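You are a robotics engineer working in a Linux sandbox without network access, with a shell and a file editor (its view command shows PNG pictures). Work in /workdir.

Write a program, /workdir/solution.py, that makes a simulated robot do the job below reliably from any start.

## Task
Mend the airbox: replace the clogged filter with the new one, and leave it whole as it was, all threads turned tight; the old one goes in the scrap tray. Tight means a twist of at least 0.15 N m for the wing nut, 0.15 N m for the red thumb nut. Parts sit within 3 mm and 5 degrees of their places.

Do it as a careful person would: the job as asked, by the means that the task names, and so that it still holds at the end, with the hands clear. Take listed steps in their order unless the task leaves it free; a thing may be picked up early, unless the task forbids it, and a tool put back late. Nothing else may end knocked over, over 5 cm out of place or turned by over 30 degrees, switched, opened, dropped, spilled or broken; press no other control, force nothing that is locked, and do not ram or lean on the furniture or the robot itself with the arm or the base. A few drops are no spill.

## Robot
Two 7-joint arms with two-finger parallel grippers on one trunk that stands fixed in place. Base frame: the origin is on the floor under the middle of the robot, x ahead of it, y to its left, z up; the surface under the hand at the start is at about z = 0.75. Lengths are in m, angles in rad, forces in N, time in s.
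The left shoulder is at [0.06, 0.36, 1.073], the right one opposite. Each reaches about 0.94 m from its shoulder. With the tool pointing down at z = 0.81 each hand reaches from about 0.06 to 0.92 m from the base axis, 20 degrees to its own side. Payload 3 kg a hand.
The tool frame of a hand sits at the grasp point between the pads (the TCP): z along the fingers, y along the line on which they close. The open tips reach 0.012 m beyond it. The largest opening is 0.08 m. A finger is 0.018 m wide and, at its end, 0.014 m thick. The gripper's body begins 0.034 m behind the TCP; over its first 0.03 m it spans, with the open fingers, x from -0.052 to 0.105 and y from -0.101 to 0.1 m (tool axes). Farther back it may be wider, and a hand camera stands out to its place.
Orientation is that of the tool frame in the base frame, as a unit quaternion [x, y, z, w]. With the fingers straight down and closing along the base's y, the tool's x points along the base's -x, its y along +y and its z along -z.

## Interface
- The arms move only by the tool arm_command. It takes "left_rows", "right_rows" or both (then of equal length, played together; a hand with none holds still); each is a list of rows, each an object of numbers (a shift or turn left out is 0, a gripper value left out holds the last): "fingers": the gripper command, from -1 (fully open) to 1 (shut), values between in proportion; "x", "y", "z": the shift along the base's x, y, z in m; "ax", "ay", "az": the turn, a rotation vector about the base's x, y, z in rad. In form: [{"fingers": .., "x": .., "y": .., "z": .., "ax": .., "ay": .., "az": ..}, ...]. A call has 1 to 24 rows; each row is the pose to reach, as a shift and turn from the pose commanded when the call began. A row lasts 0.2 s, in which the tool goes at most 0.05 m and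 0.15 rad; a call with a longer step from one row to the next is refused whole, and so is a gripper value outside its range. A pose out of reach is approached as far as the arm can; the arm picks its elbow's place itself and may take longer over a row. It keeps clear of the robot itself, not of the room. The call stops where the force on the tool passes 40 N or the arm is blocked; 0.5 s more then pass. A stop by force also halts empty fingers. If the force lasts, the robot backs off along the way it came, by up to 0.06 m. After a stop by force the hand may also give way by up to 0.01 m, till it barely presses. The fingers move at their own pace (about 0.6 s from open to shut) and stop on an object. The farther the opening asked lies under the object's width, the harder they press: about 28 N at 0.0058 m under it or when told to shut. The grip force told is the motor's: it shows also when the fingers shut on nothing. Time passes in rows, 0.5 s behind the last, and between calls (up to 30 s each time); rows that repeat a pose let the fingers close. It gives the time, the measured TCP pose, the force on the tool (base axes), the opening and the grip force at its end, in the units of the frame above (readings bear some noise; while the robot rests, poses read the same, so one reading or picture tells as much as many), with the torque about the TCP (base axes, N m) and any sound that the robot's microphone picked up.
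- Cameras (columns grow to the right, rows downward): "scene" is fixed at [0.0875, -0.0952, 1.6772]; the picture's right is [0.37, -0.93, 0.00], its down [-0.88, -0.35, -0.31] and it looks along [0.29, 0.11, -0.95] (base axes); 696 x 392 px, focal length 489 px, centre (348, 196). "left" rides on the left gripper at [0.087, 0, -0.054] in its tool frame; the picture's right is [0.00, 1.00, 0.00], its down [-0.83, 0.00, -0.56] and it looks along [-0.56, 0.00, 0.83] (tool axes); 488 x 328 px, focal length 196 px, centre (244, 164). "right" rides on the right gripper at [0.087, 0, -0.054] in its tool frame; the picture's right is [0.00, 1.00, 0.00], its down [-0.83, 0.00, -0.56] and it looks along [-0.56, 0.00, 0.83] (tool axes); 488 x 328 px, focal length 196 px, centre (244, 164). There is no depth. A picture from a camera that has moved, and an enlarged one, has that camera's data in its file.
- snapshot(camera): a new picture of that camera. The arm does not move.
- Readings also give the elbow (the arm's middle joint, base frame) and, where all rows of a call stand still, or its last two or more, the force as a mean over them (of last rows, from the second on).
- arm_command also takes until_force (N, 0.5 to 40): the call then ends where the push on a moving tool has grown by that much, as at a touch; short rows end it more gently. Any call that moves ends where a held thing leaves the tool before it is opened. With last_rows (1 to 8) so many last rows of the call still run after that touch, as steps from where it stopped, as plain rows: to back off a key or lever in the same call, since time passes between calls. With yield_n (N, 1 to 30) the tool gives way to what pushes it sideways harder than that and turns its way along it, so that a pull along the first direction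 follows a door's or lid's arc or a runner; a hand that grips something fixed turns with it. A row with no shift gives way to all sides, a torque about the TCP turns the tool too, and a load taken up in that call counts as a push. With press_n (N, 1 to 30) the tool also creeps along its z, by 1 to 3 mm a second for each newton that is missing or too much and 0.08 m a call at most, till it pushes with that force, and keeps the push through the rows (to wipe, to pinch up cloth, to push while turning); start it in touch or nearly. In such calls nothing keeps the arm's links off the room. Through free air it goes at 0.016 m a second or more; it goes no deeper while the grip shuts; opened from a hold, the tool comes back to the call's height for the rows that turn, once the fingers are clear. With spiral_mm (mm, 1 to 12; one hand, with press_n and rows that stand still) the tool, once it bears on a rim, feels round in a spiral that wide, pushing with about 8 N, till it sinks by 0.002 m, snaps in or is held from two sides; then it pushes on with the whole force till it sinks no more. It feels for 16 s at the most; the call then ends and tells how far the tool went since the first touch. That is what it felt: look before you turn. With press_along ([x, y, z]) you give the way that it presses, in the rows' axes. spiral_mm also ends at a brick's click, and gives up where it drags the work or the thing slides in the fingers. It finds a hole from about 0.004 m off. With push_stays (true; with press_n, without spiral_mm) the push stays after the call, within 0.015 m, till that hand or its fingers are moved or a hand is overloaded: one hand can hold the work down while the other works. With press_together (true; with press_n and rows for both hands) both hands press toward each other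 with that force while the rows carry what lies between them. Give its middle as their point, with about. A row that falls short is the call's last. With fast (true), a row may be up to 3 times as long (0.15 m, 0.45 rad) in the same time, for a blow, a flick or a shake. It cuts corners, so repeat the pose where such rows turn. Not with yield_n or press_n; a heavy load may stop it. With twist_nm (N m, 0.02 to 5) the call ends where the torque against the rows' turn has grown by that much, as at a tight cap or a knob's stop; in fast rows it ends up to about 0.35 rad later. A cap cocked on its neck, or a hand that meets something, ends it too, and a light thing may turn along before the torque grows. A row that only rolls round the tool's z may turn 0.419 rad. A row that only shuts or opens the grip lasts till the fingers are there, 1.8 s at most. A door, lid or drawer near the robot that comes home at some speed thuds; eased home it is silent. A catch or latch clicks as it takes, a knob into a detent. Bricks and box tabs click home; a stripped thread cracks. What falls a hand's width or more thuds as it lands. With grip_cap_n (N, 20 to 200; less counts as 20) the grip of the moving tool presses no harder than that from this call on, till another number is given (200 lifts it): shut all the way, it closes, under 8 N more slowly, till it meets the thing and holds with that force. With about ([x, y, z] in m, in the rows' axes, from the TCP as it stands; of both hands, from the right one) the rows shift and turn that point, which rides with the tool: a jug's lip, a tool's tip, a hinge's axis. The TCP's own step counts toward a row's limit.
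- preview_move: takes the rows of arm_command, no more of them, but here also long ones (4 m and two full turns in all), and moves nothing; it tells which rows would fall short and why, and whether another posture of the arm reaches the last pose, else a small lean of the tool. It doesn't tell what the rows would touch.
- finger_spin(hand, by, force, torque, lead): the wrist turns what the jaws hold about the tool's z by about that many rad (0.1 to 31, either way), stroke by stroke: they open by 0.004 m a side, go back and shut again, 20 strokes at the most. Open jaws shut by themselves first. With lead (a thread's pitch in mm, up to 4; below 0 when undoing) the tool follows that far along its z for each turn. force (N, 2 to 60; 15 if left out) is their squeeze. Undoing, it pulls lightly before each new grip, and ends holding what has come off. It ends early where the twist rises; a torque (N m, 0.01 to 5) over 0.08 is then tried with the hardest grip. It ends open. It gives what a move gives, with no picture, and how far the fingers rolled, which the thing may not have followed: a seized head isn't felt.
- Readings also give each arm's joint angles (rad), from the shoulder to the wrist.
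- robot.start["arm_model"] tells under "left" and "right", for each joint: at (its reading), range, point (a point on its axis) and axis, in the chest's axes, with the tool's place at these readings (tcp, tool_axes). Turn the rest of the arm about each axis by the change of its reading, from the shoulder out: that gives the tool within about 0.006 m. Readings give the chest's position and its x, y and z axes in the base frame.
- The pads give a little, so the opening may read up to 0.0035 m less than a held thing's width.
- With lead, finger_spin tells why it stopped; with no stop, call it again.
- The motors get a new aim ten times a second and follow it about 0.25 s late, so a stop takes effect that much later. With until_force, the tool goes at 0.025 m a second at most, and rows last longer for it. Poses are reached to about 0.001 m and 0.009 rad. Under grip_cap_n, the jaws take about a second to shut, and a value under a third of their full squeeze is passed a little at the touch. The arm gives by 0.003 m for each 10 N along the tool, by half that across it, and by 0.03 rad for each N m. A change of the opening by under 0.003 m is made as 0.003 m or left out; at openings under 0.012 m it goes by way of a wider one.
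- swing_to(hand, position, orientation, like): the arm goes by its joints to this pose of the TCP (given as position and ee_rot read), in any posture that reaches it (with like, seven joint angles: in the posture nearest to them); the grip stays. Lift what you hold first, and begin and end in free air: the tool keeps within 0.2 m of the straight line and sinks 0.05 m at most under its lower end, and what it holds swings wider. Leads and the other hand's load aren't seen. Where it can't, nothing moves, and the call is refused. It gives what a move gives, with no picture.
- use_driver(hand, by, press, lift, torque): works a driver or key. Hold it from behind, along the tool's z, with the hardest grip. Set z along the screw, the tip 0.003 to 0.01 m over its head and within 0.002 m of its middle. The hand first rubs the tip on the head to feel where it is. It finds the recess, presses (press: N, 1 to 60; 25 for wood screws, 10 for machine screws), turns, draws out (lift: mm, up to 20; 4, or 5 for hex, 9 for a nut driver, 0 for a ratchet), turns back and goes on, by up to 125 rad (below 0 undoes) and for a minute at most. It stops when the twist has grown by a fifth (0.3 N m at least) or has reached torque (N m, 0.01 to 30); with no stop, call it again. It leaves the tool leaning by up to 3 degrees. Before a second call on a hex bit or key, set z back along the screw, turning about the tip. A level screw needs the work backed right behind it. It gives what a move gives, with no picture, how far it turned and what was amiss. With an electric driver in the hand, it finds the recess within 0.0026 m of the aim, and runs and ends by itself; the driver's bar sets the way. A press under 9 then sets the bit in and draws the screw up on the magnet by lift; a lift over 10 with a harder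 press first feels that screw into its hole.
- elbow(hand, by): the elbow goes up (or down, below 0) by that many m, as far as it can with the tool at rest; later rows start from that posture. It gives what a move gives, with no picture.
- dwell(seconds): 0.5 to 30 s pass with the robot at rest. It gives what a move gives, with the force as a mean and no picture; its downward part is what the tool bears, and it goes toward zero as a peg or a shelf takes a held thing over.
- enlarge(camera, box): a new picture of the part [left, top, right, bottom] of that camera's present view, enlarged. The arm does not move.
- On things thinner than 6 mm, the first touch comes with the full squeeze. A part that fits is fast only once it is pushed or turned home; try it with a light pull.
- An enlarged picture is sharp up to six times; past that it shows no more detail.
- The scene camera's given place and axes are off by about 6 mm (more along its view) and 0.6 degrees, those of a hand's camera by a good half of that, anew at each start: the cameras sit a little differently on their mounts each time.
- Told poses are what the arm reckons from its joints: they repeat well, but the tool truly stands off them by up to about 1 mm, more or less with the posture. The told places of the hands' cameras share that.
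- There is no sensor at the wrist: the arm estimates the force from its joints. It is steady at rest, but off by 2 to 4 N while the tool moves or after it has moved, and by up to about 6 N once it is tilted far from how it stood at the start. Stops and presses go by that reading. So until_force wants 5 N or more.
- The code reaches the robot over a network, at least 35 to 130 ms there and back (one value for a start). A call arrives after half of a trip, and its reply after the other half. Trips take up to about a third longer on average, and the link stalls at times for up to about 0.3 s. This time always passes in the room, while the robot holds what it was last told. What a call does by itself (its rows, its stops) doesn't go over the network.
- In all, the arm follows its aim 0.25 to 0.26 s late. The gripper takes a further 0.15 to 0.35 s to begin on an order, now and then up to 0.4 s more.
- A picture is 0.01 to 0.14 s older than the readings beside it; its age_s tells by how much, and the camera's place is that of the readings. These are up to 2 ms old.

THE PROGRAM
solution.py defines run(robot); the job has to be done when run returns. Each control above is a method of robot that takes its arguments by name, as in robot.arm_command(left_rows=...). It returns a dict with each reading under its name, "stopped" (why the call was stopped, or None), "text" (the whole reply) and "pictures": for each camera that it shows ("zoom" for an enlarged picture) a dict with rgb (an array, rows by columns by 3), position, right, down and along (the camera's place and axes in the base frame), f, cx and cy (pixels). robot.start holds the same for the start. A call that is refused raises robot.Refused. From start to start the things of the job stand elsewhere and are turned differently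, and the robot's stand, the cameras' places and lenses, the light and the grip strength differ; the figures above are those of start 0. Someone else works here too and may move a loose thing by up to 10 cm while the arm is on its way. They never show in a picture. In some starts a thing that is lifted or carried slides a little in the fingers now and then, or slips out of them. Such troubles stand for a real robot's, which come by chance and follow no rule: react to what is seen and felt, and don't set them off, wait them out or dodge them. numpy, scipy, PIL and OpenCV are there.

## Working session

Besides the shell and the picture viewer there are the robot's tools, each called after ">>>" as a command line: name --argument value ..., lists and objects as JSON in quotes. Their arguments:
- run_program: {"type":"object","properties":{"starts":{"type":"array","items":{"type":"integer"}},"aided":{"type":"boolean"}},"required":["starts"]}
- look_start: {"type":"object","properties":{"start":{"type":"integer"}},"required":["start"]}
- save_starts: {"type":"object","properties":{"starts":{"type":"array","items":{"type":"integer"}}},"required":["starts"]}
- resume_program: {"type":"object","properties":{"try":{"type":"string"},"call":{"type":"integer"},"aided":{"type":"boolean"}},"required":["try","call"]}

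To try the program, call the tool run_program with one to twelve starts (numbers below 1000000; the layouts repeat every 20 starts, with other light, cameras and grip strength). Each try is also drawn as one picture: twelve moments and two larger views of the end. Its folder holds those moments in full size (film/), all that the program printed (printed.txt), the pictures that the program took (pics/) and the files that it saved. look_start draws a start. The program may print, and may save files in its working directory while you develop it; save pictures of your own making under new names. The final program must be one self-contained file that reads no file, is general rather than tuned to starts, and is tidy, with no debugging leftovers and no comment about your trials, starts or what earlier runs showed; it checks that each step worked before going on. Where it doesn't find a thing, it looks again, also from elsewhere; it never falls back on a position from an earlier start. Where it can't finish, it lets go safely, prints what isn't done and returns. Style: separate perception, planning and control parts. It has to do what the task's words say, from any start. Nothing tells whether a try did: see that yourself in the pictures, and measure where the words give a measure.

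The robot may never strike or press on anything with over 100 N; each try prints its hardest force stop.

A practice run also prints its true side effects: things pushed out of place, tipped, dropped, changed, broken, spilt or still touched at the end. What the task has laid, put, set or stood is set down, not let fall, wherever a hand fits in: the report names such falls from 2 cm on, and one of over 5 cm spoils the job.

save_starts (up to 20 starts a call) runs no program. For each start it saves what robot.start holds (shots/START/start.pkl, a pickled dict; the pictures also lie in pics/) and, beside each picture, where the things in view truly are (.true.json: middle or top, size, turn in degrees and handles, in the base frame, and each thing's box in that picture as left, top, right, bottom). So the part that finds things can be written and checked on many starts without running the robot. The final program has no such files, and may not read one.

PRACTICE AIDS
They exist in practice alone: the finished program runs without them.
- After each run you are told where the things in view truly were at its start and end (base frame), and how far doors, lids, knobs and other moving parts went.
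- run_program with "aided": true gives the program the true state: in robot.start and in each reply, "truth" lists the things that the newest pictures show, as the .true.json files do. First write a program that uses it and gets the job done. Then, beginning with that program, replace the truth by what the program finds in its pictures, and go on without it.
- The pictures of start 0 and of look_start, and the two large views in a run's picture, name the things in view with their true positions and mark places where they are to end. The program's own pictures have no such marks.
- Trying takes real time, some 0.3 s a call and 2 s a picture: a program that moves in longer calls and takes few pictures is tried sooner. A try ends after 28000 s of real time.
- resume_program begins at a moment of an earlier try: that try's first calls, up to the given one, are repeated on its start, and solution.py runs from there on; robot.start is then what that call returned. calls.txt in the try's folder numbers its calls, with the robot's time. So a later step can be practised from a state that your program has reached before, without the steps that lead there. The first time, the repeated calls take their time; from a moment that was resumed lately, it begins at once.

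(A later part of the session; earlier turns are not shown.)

```bash
cd /workdir; cat src/3_perception.py
```

```text
# ----------------------------------------------------------------------------
# Perception
# ----------------------------------------------------------------------------


def ramp(values, low, high):
    return np.clip((values - low) / (high - low), 0, 1)


class View:
    """A picture with its camera, and the (model, pose) pairs that ride on the hand or stand about."""

    def __init__(self, picture, mount_error=None, riders=(), others=()):
        self.rgb = np.asarray(picture["rgb"])
        self.f, self.centre = picture["f"], np.array([picture["cx"], picture["cy"]]) - 0.5
        axes = np.array([picture["right"], picture["down"], picture["along"]], float).T
        self.told = Pose(picture["position"], Rotation.from_matrix(axes).as_matrix())
        self.pose = self.told * (mount_error or Pose())
        self.riders, self.blockers = list(riders), [*riders, *others]
        self.size = np.array(self.rgb.shape[1::-1])
        self.tone = cv2.GaussianBlur(np.log(self.rgb.astype(np.float32) + 30), (0, 0), 0.7)
        self._maps = {}

    def project(self, points):
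        q = self.pose.local(points)
        return self.centre + self.f * q[..., :2] / np.maximum(q[..., 2:], 1e-3)

    def shows(self, points, border=3):
        pixels = self.project(points)
        return ((pixels > border) & (pixels < self.size - 1 - border)).all(-1)

    def at_height(self, pixels, z):
        """Where the rays of these pixels meet the level z."""
        flat = (np.asarray(pixels, float) - self.centre) / self.f
        rays = np.concatenate([flat, np.ones_like(flat[..., :1])], -1) @ self.pose.R.T
        return self.pose.p + rays * (z - self.pose.p[2]) / np.minimum(rays[..., 2:], -1e-3)

    def scale(self, point):
        """Pixels to the metre at that point."""
        return self.f / max(self.pose.local(point)[2], 0.02)

    def normals(self, points, tangents):
        along = self.project(points + 1e-4 * tangents) - self.project(points)
        along /= np.linalg.norm(along, axis=-1, keepdims=True) + 1e-12
        return np.stack([-along[..., 1], along[..., 0]], -1)

    def sample(self, image, points):
        """The image's values where the points show; 0 outside the picture."""
        pixels = np.rint(self.project(points)).astype(int)
        u, v = pixels[..., 0], pixels[..., 1]
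        inside = (u >= 0) & (u < self.size[0]) & (v >= 0) & (v < self.size[1])
        return image[v * inside, u * inside] * inside

    def beside(self, things):
        """1 at the pixels that none of the (model, pose) pairs covers."""
        mask = np.ones(self.rgb.shape[:2], np.uint8)
        for model, pose in things:
            for solid in model.solids:
                pixels = np.clip(self.project(pose.apply(solid.hull)), -1e4, 1e4).astype(np.int32)
                cv2.fillConvexPoly(mask, cv2.convexHull(pixels), 0)
        return mask.astype(np.float32)

    def clear(self, but=None):
        """1 at the pixels that nothing on the hand covers."""
        riders = [(model, pose) for model, pose in self.riders if model is not but]
        key = ("clear", len(riders))
        if key not in self._maps:
            self._maps[key] = self.beside(riders)
        return self._maps[key]

    def tint(self, name):
        """Per pixel how much it has that colour (0 to 1)."""
        if name not in self._maps:
            r, g, b = np.log(cv2.GaussianBlur(self.rgb.astype(np.float32), (0, 0), 0.7) + 6).transpose(2, 0, 1)
            redness, yellowness = r - g, g - b
            self._maps[name] = {
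                "red": ramp(redness - 0.4 * np.maximum(yellowness, 0), 0.4, 0.65),
                "yellow": ramp(yellowness - 0.5 * redness, 0.45, 0.7),
                "brass": ramp(yellowness - redness, 0.15, 0.35),
                "blue": ramp(-redness - yellowness, 0.3, 0.6),
            }[name]
        return self._maps[name]

    def edge_field(self, blur):
        """Per pixel the doubled angle of the colour gradient, as a complex number: near 1 in size on clean edges."""
        blur = round(max(blur, 0.7) * 2) / 2
        if blur not in self._maps:
            tone = cv2.GaussianBlur(self.tone, (0, 0), max(0.5, 0.4 * blur))
            gx, gy = (cv2.Scharr(tone, cv2.CV_32F, *d) / 32 for d in ((1, 0), (0, 1)))
            power = (gx * gx + gy * gy).sum(2)
            floor = 6 * np.percentile(power, 40) + 1e-6
            real, imaginary, power = (cv2.GaussianBlur(image, (0, 0), blur) for image in
                                      ((gx * gx - gy * gy).sum(2), 2 * (gx * gy).sum(2), power))
            self._maps[blur] = ((real + 1j * imaginary) / (power + floor)).astype(np.complex64)
        return self._maps[blur]

    def agreement(self, points, tangents, blur=1.0, shifts=np.zeros((1, 3))):
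        """For each shift and edge point how well the picture shows such an edge there (-1 to 1)."""
        n = self.normals(points, tangents)
        field = self.sample(self.edge_field(blur), points + shifts[:, None])
        return (field * (n[:, 0] - 1j * n[:, 1]) ** 2).real

    def nearest_edges(self, pixels, normals, reach):
        """Along each normal, the offset of the likeliest edge (pixels) and a weight for it."""
        offsets = np.arange(-np.ceil(2 * reach) - 1, np.ceil(2 * reach) + 1.1, 0.5)
        side = np.stack([normals[:, 1], -normals[:, 0]], -1)
        profile = 0
        for k in (-1.5, 0, 1.5):
            at = (pixels + k * side)[:, None] + offsets[:, None] * normals[:, None]
            at = at.astype(np.float32)
            profile = profile + cv2.remap(self.tone, at[..., 0], at[..., 1], cv2.INTER_CUBIC,
                                          borderMode=cv2.BORDER_REPLICATE) / 3
        slope = np.linalg.norm(profile[:, 2:] - profile[:, :-2], axis=2)
        before, here, after = slope[:, :-2], slope[:, 1:-1], slope[:, 2:]
        offsets = offsets[2:-2]
        strength = here / (here + 0.06)
        merit = ((here >= before) & (here > after)) * strength * np.exp(-0.5 * (offsets / reach) ** 2)
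        k, rows = merit.argmax(1), np.arange(len(pixels))
        a, b, c = before[rows, k], here[rows, k], after[rows, k]
        fine = np.clip(0.25 * (a - c) / np.minimum(a - 2 * b + c, -1e-9), -0.25, 0.25)
        return offsets[k] + fine, strength[rows, k] ** 2 * (merit[rows, k] > 0)


ALL_WAYS = np.eye(6)
ON_A_LEVEL = ALL_WAYS[[0, 1, 5]]
ON_A_LEVEL_ROUND = ALL_WAYS[[0, 1]]


def solve_edges(place, count, reaches):
    """Fit parameters so that model edges lie on picture edges.

    place(x) gives a list of (view, points, tangents); reaches are the search widths in metres.
    """
    x = np.zeros(count)
    for reach in reaches:
        targets = []
        for view, points, tangents in place(x):
            pixels, normals = view.project(points), view.normals(points, tangents)
            width = max(reach * view.scale(points.mean(0)), 1.0)
            offsets, weights = view.nearest_edges(pixels, normals, width)
            targets.append((pixels + offsets[:, None] * normals, normals, weights, width))

        def misses(x):
            return np.concatenate([((view.project(points) - goal) * normals).sum(1) / width
                                   for (view, points, _), (goal, normals, _, width) in zip(place(x), targets)])

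        weights = np.concatenate([t[2] for t in targets])
        miss = misses(x)
        slopes = np.array([(misses(x + 1e-5 * e) - miss) / 1e-5 for e in np.eye(count)]).T
        step = np.zeros(count)
        for softness in (1.0, 0.6, 0.4, 0.4):
            w = weights / (1 + ((miss + slopes @ step) / softness) ** 2) ** 2
            normal = slopes.T @ (w[:, None] * slopes)
            step = -np.linalg.solve(normal + 1e-4 * np.diag(np.diag(normal)) + 30 * np.eye(count),
                                    slopes.T @ (w * miss))
        x = x + step
    return x


def likeness(model, pose, views, shifts=np.zeros((1, 3)), slack=0.0, most=400):
    """How well the views show the model at the pose moved by each shift: about 0 by chance, 1 at best."""
    edges = paint = shown = expected = 0
    for view in views:
        points, tangents = model.seen_edges(pose, view) if len(shifts) == 1 else model.facing_edges(pose, view.pose.p)
        every = len(points) // most + 1
        points, tangents = pose.apply(points[::every]), tangents[::every] @ pose.R.T
        mask = view.clear(model)
        clear = view.sample(mask, points + shifts[:, None]) if len(shifts) > 1 else np.ones((1, len(points)))
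        marks = view.agreement(points, tangents, max(1.0, slack * view.scale(pose.p)), shifts)
        edges, shown, expected = edges + (marks * clear).sum(1), shown + clear.sum(1), expected + len(points)
        if model.tint:
            spots = pose.apply(model.paint) + shifts[:, None]
            share = view.sample(view.tint(model.tint) * mask, spots).sum(1) / (view.sample(mask, spots).sum(1) + 0.5)
            paint = paint + share * clear.sum(1)
    count = np.maximum(shown, 0.5 * expected) + 5
    return (edges + paint) / (2 * count) if model.tint else edges / count


def refine(model, pose, views, ways, reach=0.002):
    """Move the pose in the given ways (rows: shift, turn) onto the edges that the views show."""
    for reaches in (reach * np.array([1, 1, 0.6, 0.6]), np.minimum(0.6 * reach, [0.0007, 0.0005, 0.0004, 0.0003, 0.0003])):
        seen = [(view, *model.seen_edges(pose, view)) for view in views]
        seen = [s for s in seen if len(s[1]) >= 8]
        if not seen:
            break

        def shifted(x, start=pose):
            return start.moved(*np.split(x @ ways, 2))

        def place(x):
            at = shifted(x)
            return [(view, at.apply(points), tangents @ at.R.T) for view, points, tangents in seen]

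        pose = shifted(solve_edges(place, len(ways), reaches))
    return pose


def grid(span, step, first, second):
    """Shifts that fill a square in the plane of two axes."""
    ticks = np.arange(-span, span + step / 2, step)
    return (ticks[:, None, None] * np.asarray(first) + ticks[:, None] * np.asarray(second)).reshape(-1, 3)


def best_match(model, views, guesses, shifts, step, ways, keep, allowed=lambda pose: True):
    """Try every shift of every guess and refine the best few that are allowed. Gives the best pose and its likeness."""
    found = []
    for pose in guesses:
        scores = likeness(model, pose, views, shifts, 0.6 * step, most=90)
        found += [(scores[k], pose.moved(shifts[k])) for k in np.argsort(-scores)[:8]]
    starts = []
    for _, pose in sorted(found, key=lambda f: -f[0]):
        if len(starts) < keep and all(np.abs(pose.apply(model.hull) - other.apply(model.hull)).max() > 2.5 * step
                                      for other in starts) and allowed(pose):
            starts.append(pose)
    poses = [refine(model, pose, views, ways, step) for pose in starts]
    return max(((pose, float(likeness(model, pose, views)[0])) for pose in poses), key=lambda f: f[1], default=(guesses[0], 0.0))


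def tiled(views, guesses, span, step):
    """Guesses and shifts that cover the level square round each guess, in tiles over which the model looks alike."""
    distance = min(np.linalg.norm(view.pose.p - guesses[0].p) for view in views)
    tiles = int(np.ceil(span / (0.2 * distance)))
    middles = (2 * np.arange(tiles) + 1 - tiles) * span / tiles
    return [guess.moved((x, y, 0)) for x, y, guess in product(middles, middles, guesses)], grid(span / tiles, step, (1, 0, 0), (0, 1, 0))


def search(model, views, guess, span, swing=np.pi, step=None, keep=3):
    """Find the model on the level of the guess, within span of it and turned by swing at most."""
    step = step or max(model.radius / 25, 2 / max(view.scale(guess.p) for view in views), span / 40)
    angles = [0.0]
    if model.symmetry:
        swing = min(swing, model.symmetry / 2)
        angles = np.linspace(-swing, swing, 2 * int(np.ceil(swing * model.radius / step / 1.5)) + 1)
    guesses, shifts = tiled(views, [guess.moved(spin=(0, 0, angle)) for angle in angles], span, step)
    return best_match(model, views, guesses, shifts, step, ON_A_LEVEL if model.symmetry else ON_A_LEVEL_ROUND, keep)


def search_lying(model, views, point, rests, span, heights, step, allowed):
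    """Find the model in one of the rests, with its middle within span of the point and at one of the heights over it."""
    guesses, shifts = tiled(views, model.lying_at(point, rests), span, step)
    shifts = np.vstack([shifts + height * UP for height in heights])
    return best_match(model, views, guesses, shifts, step, ALL_WAYS, 12, allowed)


def search_in_hand(model, views, tool, hold, rolls, span=0.006):
    """Find how the model lies between the fingers, having slid or swung from the hold (its pose in the tool frame)."""
    x, y, z = tool.R.T
    still = np.zeros(3)
    ways = [np.r_[axis, still] for axis in (x, y, z)] + [np.r_[still, z]] * bool(model.symmetry)
    step = max(model.radius / 80, 0.0004, span / 20)

    def match(pitches, ways):
        guesses = [tool * Pose(R=turn((0, pitch, 0))) * hold * Pose(R=turn((0, 0, roll))) for pitch in pitches for roll in rolls]
        return best_match(model, views, guesses, grid(span, step, x, z), step, np.array(ways), 5)

    slid, swung = match([0], ways), match(np.linspace(-0.21, 0.21, 7), ways + [np.r_[still, y]])
    return swung if swung[1] > slid[1] + 0.04 else slid


def search_on_stud(model, views, seat, swing):
    """Find a nut anywhere on the length of its stud."""
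    shifts = np.vstack([grid(0.003, 0.0006, (1, 0, 0), (0, 1, 0)) + (0, 0, z) for z in np.arange(-0.001, 0.009, 0.001)])
    angles = np.linspace(-swing, swing, 2 * int(swing / 0.07) + 1) if model.symmetry else [0]
    ways = ALL_WAYS[[0, 1, 2, 5] if model.symmetry else [0, 1, 2]]
    return best_match(model, views, [seat.moved(spin=(0, 0, a)) for a in angles], shifts, 0.0006, ways, 5)


def blobs(view, tint, z, smallest, largest, known=()):
    """Places on the level z of the patches of that colour, beside the known things, whose area (square metres) is within the bounds."""
    mask = view.clear() * cv2.erode(view.beside(known), np.ones((5, 5)))
    count, _, stats, middles = cv2.connectedComponentsWithStats((view.tint(tint) * mask > 0.5).astype(np.uint8))
    places = [(view.at_height(middles[k], z), stats[k, cv2.CC_STAT_AREA]) for k in range(1, count)]
    places.sort(key=lambda p: -p[1])
    return [place for place, area in places if smallest < area / view.scale(place) ** 2 < largest]


def find_coloured(model, views, z):
    """The best match of a coloured thing that stands on the level z, anywhere in the views."""
    area = np.pi * model.radius ** 2
    places = [p for view in views for p in blobs(view, model.tint, z + 0.8 * model.height, 0.15 * area, 3 * area)[:4]]
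    found = [search(model, views, Pose((*p[:2], z)), 0.6 * model.radius, keep=1) for p in places if p[0] < 0.8]
    return max(found, key=lambda f: f[1], default=(None, 0.0))


def find_closed_box(cover, views):
    """The cover on the box, by its two red nuts. Gives its pose and likeness."""
    found = []
    for view in views:
        nuts = blobs(view, "red", BENCH + RIM + 0.018, 0.0002, 0.0012)[:8]
        for a, b in product(nuts, nuts):
            if abs(np.linalg.norm(a - b) - 2 * STUD_Y) < 0.015 and a[1] > b[1]:
                guess = Pose.level(*(a + b)[:2] / 2, BENCH + RIM, np.arctan2(b[0] - a[0], a[1] - b[1]))
                pose = refine(cover, guess, [view], ON_A_LEVEL, 0.005)
                found.append((pose, float(likeness(cover, pose, [view], slack=0.003)[0])))
    return max(found, key=lambda f: f[1], default=(None, 0.0))


def find_bench_corner(views, box, tray):
    """The bench's front left corner, from the edges where its light top ends: before the box and left of the tray.

    Gives its pose and the weaker edge's contrast.
    """
    def contrast(points, inward):
        total = 0
        for view in views:
            tone = view.tone.mean(2)
            inner, outer = points + 0.005 * inward, points - 0.005 * inward
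            shown = view.sample(view.clear(), inner) * view.sample(view.clear(), outer)
            total = total + (np.clip(view.sample(tone, inner) - view.sample(tone, outer), 0, 0.3) * shown).mean(1)
        return total / 0.3 / len(views)

    found = []
    for yaw in np.arange(-0.2, 0.201, 0.02):
        frame = Pose.level(box.p[0], box.p[1], BENCH, yaw)
        fronts = np.arange(-0.35, -0.06, 0.002)
        lefts = max(frame.local(tray.p)[1], 0.05) + np.arange(0.04, 0.35, 0.002)
        front = contrast(frame.apply([[(x, y, 0) for y in np.arange(-0.45, 0.25, 0.01)] for x in fronts]), frame.R[:, 0])
        x0 = fronts[front.argmax()]
        left = contrast(frame.apply([[(x0 + x, y, 0) for x in np.arange(0, 0.25, 0.01)] for y in lefts]), -frame.R[:, 1])
        found.append((frame * Pose((x0, lefts[left.argmax()], 0)), front.max(), left.max()))
    pose, front, left = max(found, key=lambda f: 2 * f[1] + f[2])
    return pose, float(min(front, left))


def fit_mount(views, model, pose, error):
    """Fit the hand camera's error on its mount and the model's pose together."""
    for reaches in ([0.006, 0.005, 0.004, 0.003, 0.002], [0.0015, 0.001, 0.0007], [0.0005, 0.0004, 0.0003, 0.0003]):
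        for view in views:
            view.pose = view.told * error
        chosen = [view for view in views if view.scale(pose.p) * reaches[0] < 15]
        seen = [(view, *model.seen_edges(pose, view)) for view in chosen]
        seen = [s for s in seen if len(s[1]) >= 8]
        if not seen:
            break

        def changed(x, error=error, pose=pose):
            return error.moved(x[:3], x[3:6]), pose.moved((x[6], x[7], 0), (0, 0, x[8]))

        def place(x):
            mount, at = changed(x)
            for view in views:
                view.pose = view.told * mount
            return [(view, at.apply(points), tangents @ at.R.T) for view, points, tangents in seen]

        x = solve_edges(place, 9, reaches)
        place(x)
        error, pose = changed(x)
    return error, pose


def calibrate(ahead, reverse, others, model, pose):
    """Find the hand camera's true place on its mount from views of one thing.

    The reverse views are taken half a turn of the hand from those ahead, which doubles the sideways error.
    Gives the mount's error, the thing's pose and the least likeness among the views.
    """
    error, pose = fit_mount(ahead, model, pose, Pose())
    for view in reverse:
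        view.pose = view.told * error
    shift = (search(model, reverse, pose, 0.024, 0.03, 0.001)[0].p - pose.p) / 2
    views = ahead + reverse + others
    error, pose = fit_mount(views, model, pose.moved(shift), error.moved(ahead[-1].told.R.T @ shift))
    return error, pose, min(float(likeness(model, pose, [view])[0]) for view in views)


class Camera:
    """A hand camera, with what has been learnt about its place on the mount."""

    def __init__(self, robot, name):
        self.robot, self.name, self.error = robot, name, Pose()

    def view(self, riders, others):
        return View(self.robot.snapshot(camera=self.name)["pictures"][self.name], self.error, riders, others)

    def close_up(self, view, point, radius):
        """An enlarged picture of the ball of that radius, while the hand still stands as for the view."""
        half = view.size / view.size[1] * np.clip(radius * view.scale(point), view.size[1] / 12, view.size[1] / 2)
        middle = np.clip(view.project(point) + 0.5, half, view.size - half)
        box = np.rint(np.r_[middle - half, middle + half]).astype(int).tolist()
        picture = self.robot.enlarge(camera=self.name, box=box)["pictures"]["zoom"]
        return View(picture, self.error, view.riders, view.blockers[len(view.riders):])
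```

```bash
cd /workdir; cat src/4_planning.py
```

```text
# ----------------------------------------------------------------------------
# Planning. A place of the hand is (x, y, z, yaw, pitch).
# ----------------------------------------------------------------------------

SHOULDER = np.array([0.06, -0.36])
WRIST = 0.207  # behind the TCP
REACH = (0.275, 0.79)  # of the wrist from the shoulder, seen from above
EASY_REACH = (0.335, 0.75)
LAST_JOINT = (-3.45, 1.9)
LEANS = (-0.58, 0.88)  # the pitches at which the hand clears a flat top that its fingertips touch
CAMERA = np.array([0.087, 0, -0.054])  # in the tool frame
HOVER = 0.045
# The motorbike's crash bar, from the bench's front left corner; heights are over the bench.
CRASH_BAR = np.array([(0.45, -0.71, 0.195), (0.38, -0.745, 0.196), (0.335, -0.81, 0.22), (0.26, -0.86, 0.26),
                      (0.195, -0.91, 0.32), (0.167, -0.90, 0.41), (0.175, -0.886, 0.48), (0.217, -0.877, 0.53),
                      (0.29, -0.87, 0.555), (0.49, -0.85, 0.55)])


class Thing:
    """Something on the bench, and where it was last seen. The hand keeps clear of its bulk."""

    def __init__(self, name, model, bulk=None):
        self.name, self.model, self.bulk = name, model, bulk or model.solids
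        self.pose = None

    def distance(self, points, pose=None):
        local = (pose or self.pose).local(points)
        return np.min([solid.distance(local) for solid in self.bulk], axis=0)

    @property
    def middle(self):
        return self.pose.apply(self.model.middle)


class Part(Thing):
    """A thing that has a seat in the housing. With the TCP grip_z over its underside, the jaws go from ready to width."""

    def __init__(self, name, model, seat, grip_z, ready, width, flat_sided=False):
        super().__init__(name, model)
        self.seat, self.grip_z, self.ready, self.width, self.flat_sided = seat, grip_z, ready, width, flat_sided

    @property
    def spread(self):
        """Is it held from inside?"""
        return self.ready < self.width

    def usual_hold(self):
        """Its pose in the tool frame when it is taken just right."""
        return Pose((0, 0, self.grip_z), DOWN)


class Slope:
    """The leaflet's leaning face, and all behind it."""

    @staticmethod
    def distance(q):
        ahead = -0.818 * (q[..., 0] + 0.094) + 0.575 * q[..., 2]
        return corner_distance(np.stack([ahead, np.abs(q[..., 1]) - 0.21, q[..., 2] - 0.265], -1))


class World:
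    """All that is known about the bench: what stands where, what is in the box and what is in the hand."""

    def __init__(self):
        self.corner = None
        studs = [Cylinder(0.005, 0, top, (0, y)) for y, top in ((-STUD_Y, SIDE_STUD_TOP), (0, MIDDLE_STUD_TOP), (STUD_Y, SIDE_STUD_TOP))]
        self.housing = Thing("housing", housing_model(),
                             [Box((-0.072, -0.105, 0), (0.072, 0.105, RIM)), Box((-0.098, -0.08, 0), (0.098, 0.08, 0.055))] + studs)
        self.tray = Thing("scrap tray", tray_model())
        self.leaflet = Thing("leaflet", leaflet_model(), [Slope()])
        self.cover = Part("cover", cover_model(), (0, 0, RIM), 0.02, 0.074, 0.054)
        self.thumb_nuts = [Part(f"{side} thumb nut", thumb_nut_model(), (0, y, 0.074), 0.016, 0.036, 0.023)
                           for side, y in (("right", -STUD_Y), ("left", STUD_Y))]
        self.wing_nut = Part("wing nut", wing_nut_model(), (0, 0, 0.077), 0.0155, 0.046, 0.0333, flat_sided=True)
        self.plate = Part("end plate", plate_model(), (0, 0, 0.062), 0.017, 0.044, 0.0253)
        self.old_filter = Part("clogged filter", filter_model(), (0, 0, 0.004), 0.059, 0.011, 0.021)
        self.new_filter = Part("new filter", filter_model("yellow"), (0, 0, 0.004), 0.059, 0.011, 0.021)
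        self.nuts = [*self.thumb_nuts, self.wing_nut]
        self.parts = [*self.nuts, self.cover, self.plate, self.old_filter, self.new_filter]
        self.inside = []
        self.held = self.hold = None

    @property
    def box(self):
        """What tells the box's place: the cover while it is on, else the housing."""
        return self.cover if self.cover in self.inside else self.housing

    def obstacles(self, but=None):
        """(thing, pose) of all that stands somewhere."""
        return [(thing, thing.pose) for thing in [self.housing, self.tray, self.leaflet] + self.parts
                if thing.pose is not None and thing is not but]

    def crash_bar(self):
        return self.corner.apply(np.vstack([np.linspace(a, b, 3) for a, b in zip(CRASH_BAR, CRASH_BAR[1:])]))

    def seat(self, part):
        return self.housing.pose * Pose(part.seat)

    def stud_tip(self, part):
        """The tip of the stud that the part goes onto; for the cover, the point between two of them."""
        side = part is self.cover or part in self.thumb_nuts
        return np.r_[self.seat(part).p[:2], BENCH + (SIDE_STUD_TOP if side else MIDDLE_STUD_TOP)]

    def on_its_stud(self, part):
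        slack = 0.022 if part.spread else 0.004
        tip = self.stud_tip(part)
        return part.pose.tilt < 0.2 and np.linalg.norm((part.pose.p - tip)[:2]) < slack and part.pose.p[2] < tip[2]

    def in_tray(self, part):
        return np.abs(self.tray.pose.local(part.pose.p)).max() < 0.025

    def over_box(self, point):
        return bool((np.abs(self.housing.pose.local(point)[:2]) < (0.07, 0.105)).all())

    def first_hit(self, eye, target, but):
        """The first point on the way from the eye to the target that lies on a thing, and that thing; else the target and None."""
        points = np.linspace(eye, target, 150)
        touches = [(thing.distance(points, pose) < 0.002, thing) for thing, pose in self.obstacles(but)]
        k, thing = min(((touch.argmax(), thing) for touch, thing in touches if touch.any()), key=lambda hit: hit[0], default=(-1, None))
        return points[k], thing

    def has_room_for(self, part, point):
        """Could the part's middle be at the point: on the bench, and in no other part?"""
        x, y, z = self.corner.local(point)
        return x > -0.02 and y < 0.02 and z > -0.01 and all(
            thing.distance(point, pose) > 0 and np.linalg.norm(thing.middle - point) > 0.3 * thing.model.height
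            for thing, pose in self.obstacles(part) if thing is not self.housing)

    def room_test(self, part):
        return lambda pose: self.has_room_for(part, pose.apply(part.model.middle))

    def put_inside(self, part, pose=None):
        part.pose = pose or self.seat(part)
        self.inside.append(part)

    def update(self, thing, pose):
        """Note where a thing stands. The housing and the parts in it go together."""
        if thing is self.housing or thing is self.box:
            housing = Pose.level(*pose.p[:2], BENCH, self.housing.pose.yaw + wrap(pose.yaw - self.housing.pose.yaw, np.pi))
            for part in self.inside:
                part.pose = housing * self.housing.pose.inverse() * part.pose
            self.housing.pose = housing
        if thing is not self.housing:
            thing.pose = pose

    def found(self, part, pose):
        """Note how a part lies that was lost; it counts as inside if it is on its stud."""
        self.inside, part.pose = [other for other in self.inside if other is not part], pose
        if self.on_its_stud(part):
            self.put_inside(part, Pose.level(*pose.p, pose.yaw))

    def take(self, part, hold):
        """The part is in the fingers from now on, at the pose hold in the tool frame."""
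        self.held, self.hold, part.pose = part, hold, None
        if part in self.inside:
            self.inside.remove(part)


def hand_axes(places):
    return Rotation.from_euler("ZY", places[..., 3:]).as_matrix() @ DOWN


def raised(places, height):
    return np.asarray(places, float) + (0, 0, height, 0, 0)


def backed(places, distance):
    """The places moved back along the fingers."""
    return np.concatenate([places[..., :3] - distance * hand_axes(places)[..., 2], places[..., 3:]], -1)


def tip_depth(pitch):
    """How far the fingertips reach under the TCP."""
    return 0.012 * np.cos(pitch) + 0.009 * np.abs(np.sin(pitch))


def upright_pitch(hold):
    """The hand's pitch at which a part in that hold stands upright."""
    axis = DOWN @ hold.R[:, 2]
    return -np.arctan2(axis[0], axis[2])


def gripped(part, hold):
    """The hold once the fingers have centred the part and squared it to themselves."""
    upright = turn((0, np.arctan2(-hold.R[0, 2], -hold.R[2, 2]), 0)) @ DOWN
    roll = Pose(R=upright.T @ hold.R).yaw if part.model.symmetry else 0.0
    axes = upright @ turn((roll - wrap(roll, np.pi / 2) * part.flat_sided) * UP)
    return Pose(hold.apply(part.grip_z * UP) * (1, 0, 1) - axes @ (part.grip_z * UP), axes)


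def fit_for_stud(part, hold):
    """Does a hand that stands about upright and square hold the part as it has to go into the box?"""
    twist = wrap((Pose(R=DOWN) * hold).yaw, np.pi) if part.model.symmetry else 0.0
    return abs(upright_pitch(hold)) < 0.26 and abs(twist) < 0.35


def hand_balls(opening, load=None, hold=None):
    """Balls (tool frame: x, y, z, radius) that fill the hand, the wrist and the points of a load."""
    balls = [(x, side * (opening / 2 + out), z, radius) for side in (-1, 1) for x in (-0.003, 0.003)
             for out, z, radius in ((0.007, 0.005, 0.0075), (0.01, -0.008, 0.01), (0.016, -0.022, 0.012))]
    across = (-0.1, -0.066, -0.033, 0, 0.033, 0.066, 0.1)
    balls += [(x, y, z, 0.0) for y in across for x, z in ((-0.033, -0.034), (0, -0.034), (0.033, -0.034), (-0.053, -0.048), (-0.053, -0.085), (0.04, -0.085))]
    balls += [(x, y, z, 0.0) for y in (-0.022, 0.022) for x, z in ((0.062, -0.039), (0.09, -0.044), (0.105, -0.058), (0.105, -0.085))]
    balls += [(0, 0, z, radius) for z, radius in ((-0.14, 0.085), (-0.2, 0.07), (-0.26, 0.075), (-0.33, 0.075))]
    if load is not None:
        low, high = load.model.hull.min(0), load.model.hull.max(0)
        xs, ys = (np.linspace(a, b, int((b - a) / 0.025) + 2) for a, b in zip(low[:2], high[:2]))
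        points = np.array([(x, y, 0) for x in xs for y in ys])
        points[:, :2] *= np.minimum(1, load.model.radius / (np.linalg.norm(points, axis=1) + 1e-9))[:, None]
        balls += [(*p, 0.0) for p in (hold or load.usual_hold()).apply(points)]
    return np.array(balls)


def wrist_from_shoulder(places):
    return backed(places, WRIST)[..., :2] - SHOULDER


def within_reach(places):
    """Can the arm stand at each place without stretching out, folding up, flipping its wrist or rolling to a limit?"""
    way, fingers = wrist_from_shoulder(places), hand_axes(places)[:, :2, 2]
    radius = np.linalg.norm(way, axis=1)
    outward = (fingers * way).sum(1) / radius
    leftward = (fingers[:, 1] * way[:, 0] - fingers[:, 0] * way[:, 1]) / radius
    bend = 0.15 + 1.3 * (radius - REACH[0]) - outward
    roll = np.arctan2(way[:, 1], way[:, 0]) - places[:, 3]
    rolls = np.array([roll, roll - np.arctan2(leftward, bend)])
    return (radius > REACH[0]) & (radius < REACH[1]) & (bend > 0) & (rolls.min(0) > LAST_JOINT[0]) & (rolls.max(0) < LAST_JOINT[1])


def clearance(world, obstacles, balls, places):
    """The least gap between the hand at each place and anything that it must not touch; -1 out of reach."""
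    gaps = np.full(len(places), -1.0)
    reached = within_reach(places) if len(places) else []
    if not np.any(reached):
        return gaps
    points = places[reached, None, :3] + balls[:, :3] @ hand_axes(places[reached]).transpose(0, 2, 1)
    body = balls[:, 2] < -0.03
    near = np.where(body, 3 * (points[..., 2] - BENCH), 1.0)
    for thing, pose in obstacles:
        close = np.linalg.norm(places[reached, :2] - pose.p[:2], axis=1) < thing.model.radius + 0.22
        near[close] = np.minimum(near[close], thing.distance(points[close], pose))
    near[:, body] = np.minimum(near[:, body], cKDTree(world.crash_bar()).query(points[:, body])[0] - 0.026)
    gaps[reached] = (near - balls[:, 3]).min(1)
    return gaps


def least_clearance(world, obstacles, balls, stages):
    """For each of several ways, the least clearance at its stages; stages[k] holds the k-th place of every way."""
    gaps = clearance(world, obstacles, balls, stages[0])
    for places in stages[1:]:
        free = gaps > 0
        gaps[free] = np.minimum(gaps[free], clearance(world, obstacles, balls, places[free]))
    return gaps


def along(corners):
    """Close-set places on the lines through the corners."""
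    return np.vstack([np.linspace(a, b, int(max(np.linalg.norm((b - a)[:3]) / 0.012, np.abs(b - a)[3:].max() / 0.12)) + 2)
                      for a, b in zip(corners, corners[1:])])


def route(world, obstacles, balls, start, goal, margin=0.015):
    """Places from start to goal, as low as is safe: up, across and down. None if there is no way."""
    start, goal = np.array(start, float), np.array(goal, float)
    across = np.array([start[1] - goal[1], goal[0] - start[0], 0, 0, 0])
    across /= np.linalg.norm(across) + 1e-9
    heights = np.arange(max(start[2], goal[2]), max(start[2], goal[2], BENCH + 0.27) + 0.001, 0.012)
    for end in (start, goal):
        gaps = clearance(world, obstacles, balls, np.array([np.r_[end[:2], z, end[3:]] for z in heights]).reshape(-1, 5))
        blocked = (gaps < 0) & (np.cumsum(gaps >= 0) > 0 if end is start else True)
        heights = heights[np.cumsum(blocked) == 0]
    leaning = abs(start[4]) + abs(goal[4]) > 0.15 or abs(start[3] - goal[3]) > 1
    options = [(z + 0.7 * abs(bend) + 0.03 * abs(turned - 0.5), z, bend, turned) for z in heights
               for bend in (0, -0.04, 0.04, -0.08, 0.08, -0.14, 0.14) for turned in ((0.5, 0, 1) if leaning else (0.5,))]
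    best = (-np.inf, None)
    for _, z, bend, turned in sorted(options):
        middle = np.r_[((start + goal) / 2 + bend * across)[:3], (start + turned * (goal - start))[3:]]
        corners = [np.r_[c[:2], z, c[3:]] for c in ([start, goal] if bend == 0 and turned == 0.5 else [start, middle, goal])]
        gap = clearance(world, obstacles, balls, along(corners)[1:]).min()
        if gap >= margin:
            return corners + [goal]
        best = max(best, (gap - 0.001 * abs(bend) - 0.001 * z, corners + [goal]), key=lambda b: b[0])
    return best[1] if best[0] > 0.001 else None


def free_air(world):
    """A high place before the box at which the upper arm leans well back."""
    way = world.housing.pose.p[:2] - SHOULDER
    return np.r_[SHOULDER + 0.39 * way / np.linalg.norm(way), BENCH + 0.24, 0, 0]


def grip_place(part, point, yaw, pitch):
    """The hand's place at the point, with the fingertips clear of what the part lies on."""
    return np.r_[point[:2], max(point[2], part.model.lowest(part.pose) + tip_depth(pitch) + 0.0015), yaw, pitch]


def grip_yaws(part):
    """The yaws at which the fingers close square to the part's axis and suit its shape."""
    x, y, axis = part.pose.R.T
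    if part.flat_sided:
        lines = [v for v in (y, x) if abs(v[2]) < 0.72]
    elif np.hypot(*axis[:2]) > 0.15:
        lines = [np.cross(UP, axis)]
    else:
        return part.pose.yaw + np.arange(-36, 37) * np.pi / 12
    return [np.arctan2(-v[0], v[1]) + k * np.pi for v in lines for k in range(-1, 3)]


def grip_options(world, part):
    """Hand places round the part, and their costs.

    Best is a grip that holds the part upright under an upright hand; next best one from which it can be stood up.
    As a last resort a nut is taken anyhow, only to fetch it out into the open.
    """
    pitches = {0.0, -0.2, 0.2, -0.4, 0.4, 0.6, 0.75, *LEANS, -0.8, 1.1, 1.3}
    options = []
    for yaw in grip_yaws(part):
        axis = turn(-yaw * UP) @ part.pose.R[:, 2]
        tilt = np.arctan2(axis[0], axis[2])
        twisted = bool(part.model.symmetry) and abs(wrap(yaw - part.pose.yaw, np.pi)) > 0.1
        for pitch in pitches | {round(float(np.clip(tilt, -0.8, 1.3)), 2)}:
            lean = wrap(pitch - tilt)
            left_over = abs(lean - np.clip(lean, *LEANS))
            if abs(lean) < 0.3 if part.spread else left_over == 0 or part in world.nuts:
                options.append((grip_place(part, part.pose.apply(part.grip_z * UP), yaw, pitch), 0.3 * abs(lean) + left_over + 0.1 * twisted))
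    if part in world.nuts:
        options += [(grip_place(part, part.middle, yaw, pitch), 3 + 0.1 * abs(pitch)) for yaw in np.arange(-10, 21) * np.pi / 12 for pitch in pitches]
    return np.array([place for place, _ in options]).reshape(-1, 5), np.array([cost for _, cost in options])


def plan_grips(world, part, failed=(), without=None):
    """The hand's places for taking the part, with their clearances, best first; as if the thing named were not there."""
    if part in world.inside:
        yaw = 0.5 + wrap(part.pose.yaw - 0.5, np.pi) if part.flat_sided else world.housing.pose.yaw
        return [(grip_place(part, part.pose.apply(part.grip_z * UP), yaw, 0.0), 0.0)]
    places, costs = grip_options(world, part)
    stages = [raised(places, 0.004), backed(places, 0.025), backed(places, HOVER)]
    obstacles = [(thing, pose) for thing, pose in world.obstacles(but=part) if thing is not without]
    gaps = least_clearance(world, obstacles, hand_balls(part.ready), stages)
    cramped = np.maximum(0.31 - np.linalg.norm(wrist_from_shoulder(places), axis=1), 0)
    costs += 0.002 * np.abs(places[:, 3]) - np.minimum(gaps, 0.03) + 30 * np.maximum(0.006 - gaps, 0) + 2 * cramped
    for place in failed:
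        costs += 1.0 * (np.abs(places - place)[:, 3:].max(1) < 0.15)
    return [(places[k], gaps[k]) for k in np.argsort(costs) if gaps[k] > 0.001]


def in_the_way(world, part):
    """The loose part whose removal would give the hand most room at this one, or None."""
    room = {other: max((gap for _, gap in plan_grips(world, part, without=other)), default=0) for other in world.parts
            if other is not part and other not in world.inside and not world.in_tray(other) and plan_grips(world, other)}
    return max((other for other in room if room[other] > 0), key=room.get, default=None)


def stands_free(world, part):
    """Does the part stand upright on the bench, where an upright hand gets at it?"""
    grips = plan_grips(world, part)
    return part.pose.tilt < 0.05 and abs(part.pose.p[2] - BENCH) < 0.002 and bool(grips) and grips[0][0][4] == 0 and grips[0][1] > 0.008


def setting_place(part, hold, point, yaw):
    """The hand's place that sets the held part on the point, as upright as the hand can lean."""
    pitch = np.clip(upright_pitch(hold), *LEANS)
    pitch *= abs(pitch) > 0.025
    pose = hand_pose((0, 0, 0), yaw, pitch) * hold
    return np.r_[point[:2] - pose.p[:2], point[2] + max(-part.model.lowest(pose), tip_depth(pitch)), yaw, pitch]


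def parking_places(world, part, hold):
    """Hand places that would set the part on the bench within easy reach, and the part's gaps to the bench's edges."""
    height, _, pitch = setting_place(part, hold, np.zeros(3), 0.0)[2:]
    twist = (hand_pose((0, 0, 0), 0, pitch) * hold).yaw
    places = np.array([(x, y, height, yaw) for x in np.arange(0.035, 0.38, 0.015) for y in np.arange(-0.9, -0.03, 0.015)
                       for yaw in np.arange(-3, 6, 0.5 if part is world.cover else 1) * np.pi / 6])
    c, s = np.abs(np.cos(places[:, 3] + twist)), np.abs(np.sin(places[:, 3] + twist))
    half_x, half_y = np.abs(part.model.hull[:, :2]).max(0)
    edge_gap = np.minimum(places[:, 0] - np.minimum(c * half_x + s * half_y, part.model.radius),
                          -places[:, 1] - np.minimum(s * half_x + c * half_y, part.model.radius))
    places = np.c_[world.corner.apply(places[:, :3]), places[:, 3] + world.corner.yaw, np.full(len(places), pitch)]
    radius = np.linalg.norm(places[:, :2] - SHOULDER, axis=1)
    keep = (edge_gap > -0.005) & (radius > EASY_REACH[0]) & (radius < EASY_REACH[1]) & within_reach(places)
    return places[keep], edge_gap[keep], twist


def plan_parking(world, avoid=()):
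    """A free spot on the bench for the held part that leaves room for larger parts still to come.

    It keeps out of the circles (point, radius) to avoid. Gives the point and the hand's yaw there, or None.
    """
    box, taken = world.housing.pose, []
    to_come = [p for p in (world.cover, world.plate) if p.model.radius > world.held.model.radius and p in world.inside]
    for part in to_come * (world.new_filter not in world.inside) + [world.held]:
        hold = world.hold if part is world.held else part.usual_hold()
        places, edge_gap, twist = parking_places(world, part, hold)
        obstacles = world.obstacles() + taken
        spots = np.c_[places[:, :2], np.full(len(places), BENCH + 0.002)]
        room = np.min([thing.distance(spots, pose) for thing, pose in obstacles], axis=0)
        keep = (room > np.abs(part.model.hull[:, :2]).max(0).min() + 0.006) & (np.abs(world.tray.pose.local(spots)).max(1) > 0.06)
        for point, radius in avoid:
            keep &= np.linalg.norm(places[:, :2] - point[:2], axis=1) > radius
        places, edge_gap = places[keep], edge_gap[keep]
        balls = hand_balls(part.ready, part, hold)
        gap = least_clearance(world, obstacles, balls, [raised(places, height) for height in (0.002, 0.055, 0.11)])
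        way = places[:, :2] - SHOULDER
        bar_gap = cKDTree(world.crash_bar()[:, :2]).query(places[:, :2])[0]
        wanted_edge_gap = 0.02 if part is world.cover else 0.11 - part.model.radius
        cost = (0.4 * np.linalg.norm(places[:, :2] - box.p[:2], axis=1) + 400 * np.maximum(0.035 - gap, 0) ** 2
                + 40 * np.maximum(wanted_edge_gap - edge_gap, 0) ** 2 + 10 * np.maximum(0.2 - bar_gap, 0) ** 2
                + 0.015 * np.abs(wrap(places[:, 3] + twist * (part is world.cover)))
                + 0.2 * np.abs(places[:, 4] * np.cos(places[:, 3] - np.arctan2(way[:, 1], way[:, 0]))))
        for k in [k for k in np.argsort(cost) if gap[k] > 0.006][:120:6]:
            if route(world, obstacles, balls, free_air(world), raised(places[k], HOVER)):
                if part is world.held:
                    return np.r_[hand_pose(places[k, :3], *places[k, 3:]).apply(hold.p)[:2], BENCH], places[k, 3]
                taken.append((part, Pose.level(*places[k, :2], BENCH, places[k, 3])))
                break
    return None


def plan_lookouts(world, thing, point, heights):
    """Clear hand places from which the camera looks down on the point, from well apart, best first."""
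    places = np.array([(point[0] + (0.087 - ahead) * np.cos(yaw), point[1] + (0.087 - ahead) * np.sin(yaw), point[2] + height, yaw, 0.3)
                       for yaw in np.arange(-3, 7) * np.pi / 6 for height in heights for ahead in height * np.array([0, 0.45, 0.9])])
    gaps = clearance(world, world.obstacles(), hand_balls(0.05), places)
    eyes = places[:, :3] + hand_axes(places) @ CAMERA
    hidden = [np.linalg.norm(world.first_hit(eye, point, thing)[0] - point) for eye in eyes]
    cost = (np.linalg.norm(places[:, :3] - point, axis=1) / 2 + 0.01 * np.abs(places[:, 3]) - 2 * np.minimum(gaps, 0.03)
            + 3 * np.array(hidden))
    chosen = []
    for k in np.argsort(cost):
        if gaps[k] > 0.012 and all(np.linalg.norm((eyes[k] - eyes[j])[:2]) > 0.5 * heights[0] for j in chosen):
            chosen.append(k)
    return list(places[chosen])


def plan_search(world, thing):
    """Hand places from which to look for a lost thing, each with the point that it looks at: its last place, then all over the bench."""
    last = np.r_[thing.pose.p[:2], BENCH + 0.02]
    middles = world.corner.apply([(x, y, 0.02) for x in (0.08, 0.28) for y in (-0.08, -0.3, -0.52, -0.74, -0.95)])
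    for point, count in [(last, 3)] + [(middle, 1) for middle in sorted(middles, key=lambda m: np.linalg.norm(m - last))]:
        for place in plan_lookouts(world, thing, point, (0.2, 0.25))[:count]:
            yield place, point
```

```bash
cd /workdir; cat src/5_control.py
```

```text
# ----------------------------------------------------------------------------
# Control
# ----------------------------------------------------------------------------

FULL_OPENING = 0.08
ROLL_ROW = 0.405
WRIST_MIDDLE = -0.785
GIVE = 0.0003  # metres that the arm gives for each newton along the tool
ROLL_GIVE = 0.03  # radians that it gives for each newton metre


class Failure(Exception):
    """The job cannot go on."""


class Blocked(Failure):
    """There is no way to where the hand should go."""

    def __str__(self):
        return "no safe way for the hand"


class Slipped(Exception):
    """The held part has left the fingers."""


def steps(start, end, most):
    """Even steps from start (left out) to end."""
    return np.linspace(start, end, int(np.ceil(abs(end - start) / most)) + 1)[1:].tolist()


def finger_command(opening):
    return float(np.clip(1 - 2 * opening / FULL_OPENING, -1, 1))


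class Arm:
    """One arm, with its last readings and the pose that it is commanded to (aim, aim_yaw)."""

    def __init__(self, robot, side):
        self.robot, self.side = robot, side
        self.read(robot.start)
        self.aim, self.aim_yaw = self.pose, self.yaw

    def read(self, reply):
        def value(name):
            return np.array(reply[f"{self.side}_{name}"], float)

        self.pose = Pose(value("position"), Rotation.from_quat(value("ee_rot")).as_matrix())
        self.push, self.twist = value("contact_force")[2], value("moment")[2]
        self.opening, self.squeeze = float(value("grip_width")), float(value("grip_force"))
        self.stopped = reply.get("stopped")
        self.joints = q = value("joint angles")
        rough = (q[0] + q[2] - q[4] - q[6]) * (1 if self.side == "right" else -1)
        self.yaw = rough + wrap(self.pose.yaw - rough)
        self.middle_yaw = self.yaw + q[6] - WRIST_MIDDLE

    @property
    def place(self):
        """The aim as (x, y, z, yaw, pitch)."""
        pitch = pitch_of(self.aim)
        return np.r_[self.aim.p, self.aim_yaw, pitch * (abs(pitch) > 0.02)]

    def command(self, rows, goal, goal_yaw, **options):
        """Play the rows. True if they ran to their end."""
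        self.read(self.robot.arm_command(**{f"{self.side}_rows": rows}, **options))
        self.aim, self.aim_yaw = goal, goal_yaw
        short = np.linalg.norm(self.pose.p - goal.p) > 0.012 or abs(self.yaw - goal_yaw) > 0.1
        if self.stopped or short:
            self.aim, self.aim_yaw = self.pose, self.yaw
        return not (self.stopped or short)

    def wait(self, seconds):
        self.read(self.robot.dwell(seconds=seconds))

    def trust_readings(self):
        """In free air the hand stands at its aim: drop an aim that has strayed from the readings."""
        if np.abs(self.pose.p - self.aim.p).max() > 0.0013:
            self.aim, self.aim_yaw = self.pose, self.yaw

    def move(self, goal, step=0.035, **options):
        """Go straight to the place, in rows of at most step metres. True if nothing stopped the hand."""
        start, goal = self.place, np.asarray(goal, float)
        count = int(np.ceil(max(np.linalg.norm((goal - start)[:3]) / step, np.abs(goal - start)[3:].sum() / 0.135, 1)))
        places = np.linspace(start, goal, count + 1)[1:]
        for first in range(0, count, 20):
            rows = []
            for place in places[first:first + 20]:
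                pose = hand_pose(place[:3], *place[3:])
                values = np.r_[pose.p - self.aim.p, turn_vector(pose.R @ self.aim.R.T)]
                rows.append(dict(zip(("x", "y", "z", "ax", "ay", "az"), values.tolist())))
            if not self.command(rows, pose, place[3], **options):
                return False
        return True

    def settle_on(self, goal, **options):
        """Like move, but it makes up for how far the hand now stands beside its aim."""
        return self.move(goal + np.r_[np.clip(self.aim.p - self.pose.p, -0.0015, 0.0015), 0, 0], **options)

    def rise(self, height, step=0.015, **options):
        return self.move(raised(self.place, height), step, **options)

    def back_off(self, distance, step=0.015):
        return self.move(backed(self.place, distance), step)

    def roll(self, yaw):
        """Turn the hand about the upright through the TCP."""
        if self.place[4]:
            return self.move(np.r_[self.place[:3], yaw, self.place[4]])
        angle = yaw - self.aim_yaw
        rows = [{"az": a} for a in steps(0, angle, ROLL_ROW)]
        return abs(angle) < 1e-3 or self.command(rows, self.aim.moved(spin=(0, 0, angle)), yaw)

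    @property
    def askew(self):
        """Has the upper arm wandered round its own axis? That costs reach."""
        return abs(self.joints[2]) > 0.5

    def straighten(self):
        """Go back to the posture with the elbow over the line from shoulder to hand. The hand strays a little on the way."""
        bearing = np.arctan2(*(self.aim.p[:2] - SHOULDER)[::-1])
        like = [bearing, 0, 0, self.joints[3], 0, self.joints[5], bearing - self.aim_yaw]
        try:
            self.read(self.robot.swing_to(hand=self.side, position=self.aim.p.tolist(), like=np.array(like).tolist(),
                                          orientation=Rotation.from_matrix(self.aim.R).as_quat().tolist()))
        except self.robot.Refused:
            return
        self.aim, self.aim_yaw = self.pose, self.yaw

    def grip(self, opening):
        self.command([{"fingers": finger_command(opening)}], self.aim, self.aim_yaw)

    def regrip(self, opening, position, yaw, sweep=0.0):
        """Open, go to the position and roll to the yaw, shut, and then roll by the sweep, all in one call."""
        shift = dict(zip("xyz", (position - self.aim.p).tolist()))
        back = yaw - self.aim_yaw
        rows = [{"fingers": finger_command(opening)}, shift]
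        rows += [{**shift, "az": a} for a in steps(0, back, ROLL_ROW)]
        rows += [{**shift, "az": back, "fingers": 1}]
        rows += [{**shift, "az": a} for a in steps(back, back + sweep, ROLL_ROW)]
        return self.command(rows, Pose(position, turn((0, 0, back + sweep)) @ self.aim.R), yaw + sweep)

    def twist_through(self, angles, lean):
        """Roll through the angles while the hand leans on the work with that force."""
        sink = self.aim.p[2] - self.pose.p[2] + lean * GIVE
        return self.command([{"az": a, "z": -sink} for a in angles], self.aim.moved(-sink * UP, (0, 0, angles[-1])),
                            self.aim_yaw + angles[-1])

    def ease_off(self):
        """Stop leaning on the work."""
        self.twist_through([0.0], 0)

    def felt_twist(self):
        """The torque against a clockwise roll, but for an offset: from its reading and from how far the wrist lags."""
        return (self.twist + 2 * (self.yaw - self.aim_yaw) / ROLL_GIVE) / 3

    def feel_in(self):
        """Feel round with what the hand holds, which bears on a rim, until it sinks in."""
        self.command([{}, {}], self.aim, self.aim_yaw, press_n=8, spiral_mm=3)
        self.aim, self.aim_yaw = self.pose, self.yaw


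class Pilot:
    """Moves the working hand clear of all that is known, and watches over what it holds."""

    def __init__(self, arm, world):
        self.arm, self.world = arm, world

    def grips(self, part):
        """Do the fingers stand on something that may be the part?"""
        if part.spread:
            return abs(self.arm.opening - part.width) < 0.0035
        return 0.004 < self.arm.opening < part.ready - 0.004

    def checked(self, went):
        """Pass on how a move ended, unless the held part is gone."""
        part = self.world.held
        if part and not (self.grips(part) and (part.spread or self.arm.squeeze > 10)):
            self.arm.wait(1.5)
            if not self.grips(part):
                raise Slipped
        return went

    def follow(self, way):
        arm = self.arm
        for place in way:
            if np.linalg.norm(place[:3] - arm.aim.p) < 0.01 and abs(place[3] - arm.aim_yaw) > 0.5:
                if not self.checked(arm.roll(place[3])):
                    return False
            if np.abs(place - arm.place).max() > 0.001:
                if not self.checked(arm.move(place, step=0.03)):
                    return False
                arm.trust_readings()
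        return True

    def try_travel(self, goal):
        """Go to the place over or round all that is known. False if there is no way."""
        arm, world, goal = self.arm, self.world, np.array(goal, float)
        if (np.abs(goal - arm.place) < (0.012, 0.012, 0.012, 0.1, 0.1)).all() and self.follow([goal]):
            return True
        for margin in (0.015, 0.03, 0.05):
            way = route(world, world.obstacles(), hand_balls(arm.opening, world.held, world.hold), arm.place, goal, margin)
            if way is None:
                return False
            if self.follow(way):
                return True
        return False

    def start_afresh(self):
        """Go up into free air and straighten the arm there."""
        if not self.try_travel(free_air(self.world)):
            self.checked(self.arm.rise(0.04, until_force=15))
            self.try_travel(free_air(self.world))
        if self.arm.pose.p[2] > BENCH + 0.2:
            self.arm.straighten()
            note("straightened", self.arm.joints)

    def travel_to_any(self, goals):
        """Go to the first of the places to which there is a way. Gives its number."""
        for afresh in (False, True):
            if afresh:
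                self.start_afresh()
            for k, goal in enumerate(goals):
                if self.try_travel(goal):
                    return k
        raise Blocked

    def travel(self, goal):
        self.travel_to_any([goal])
```

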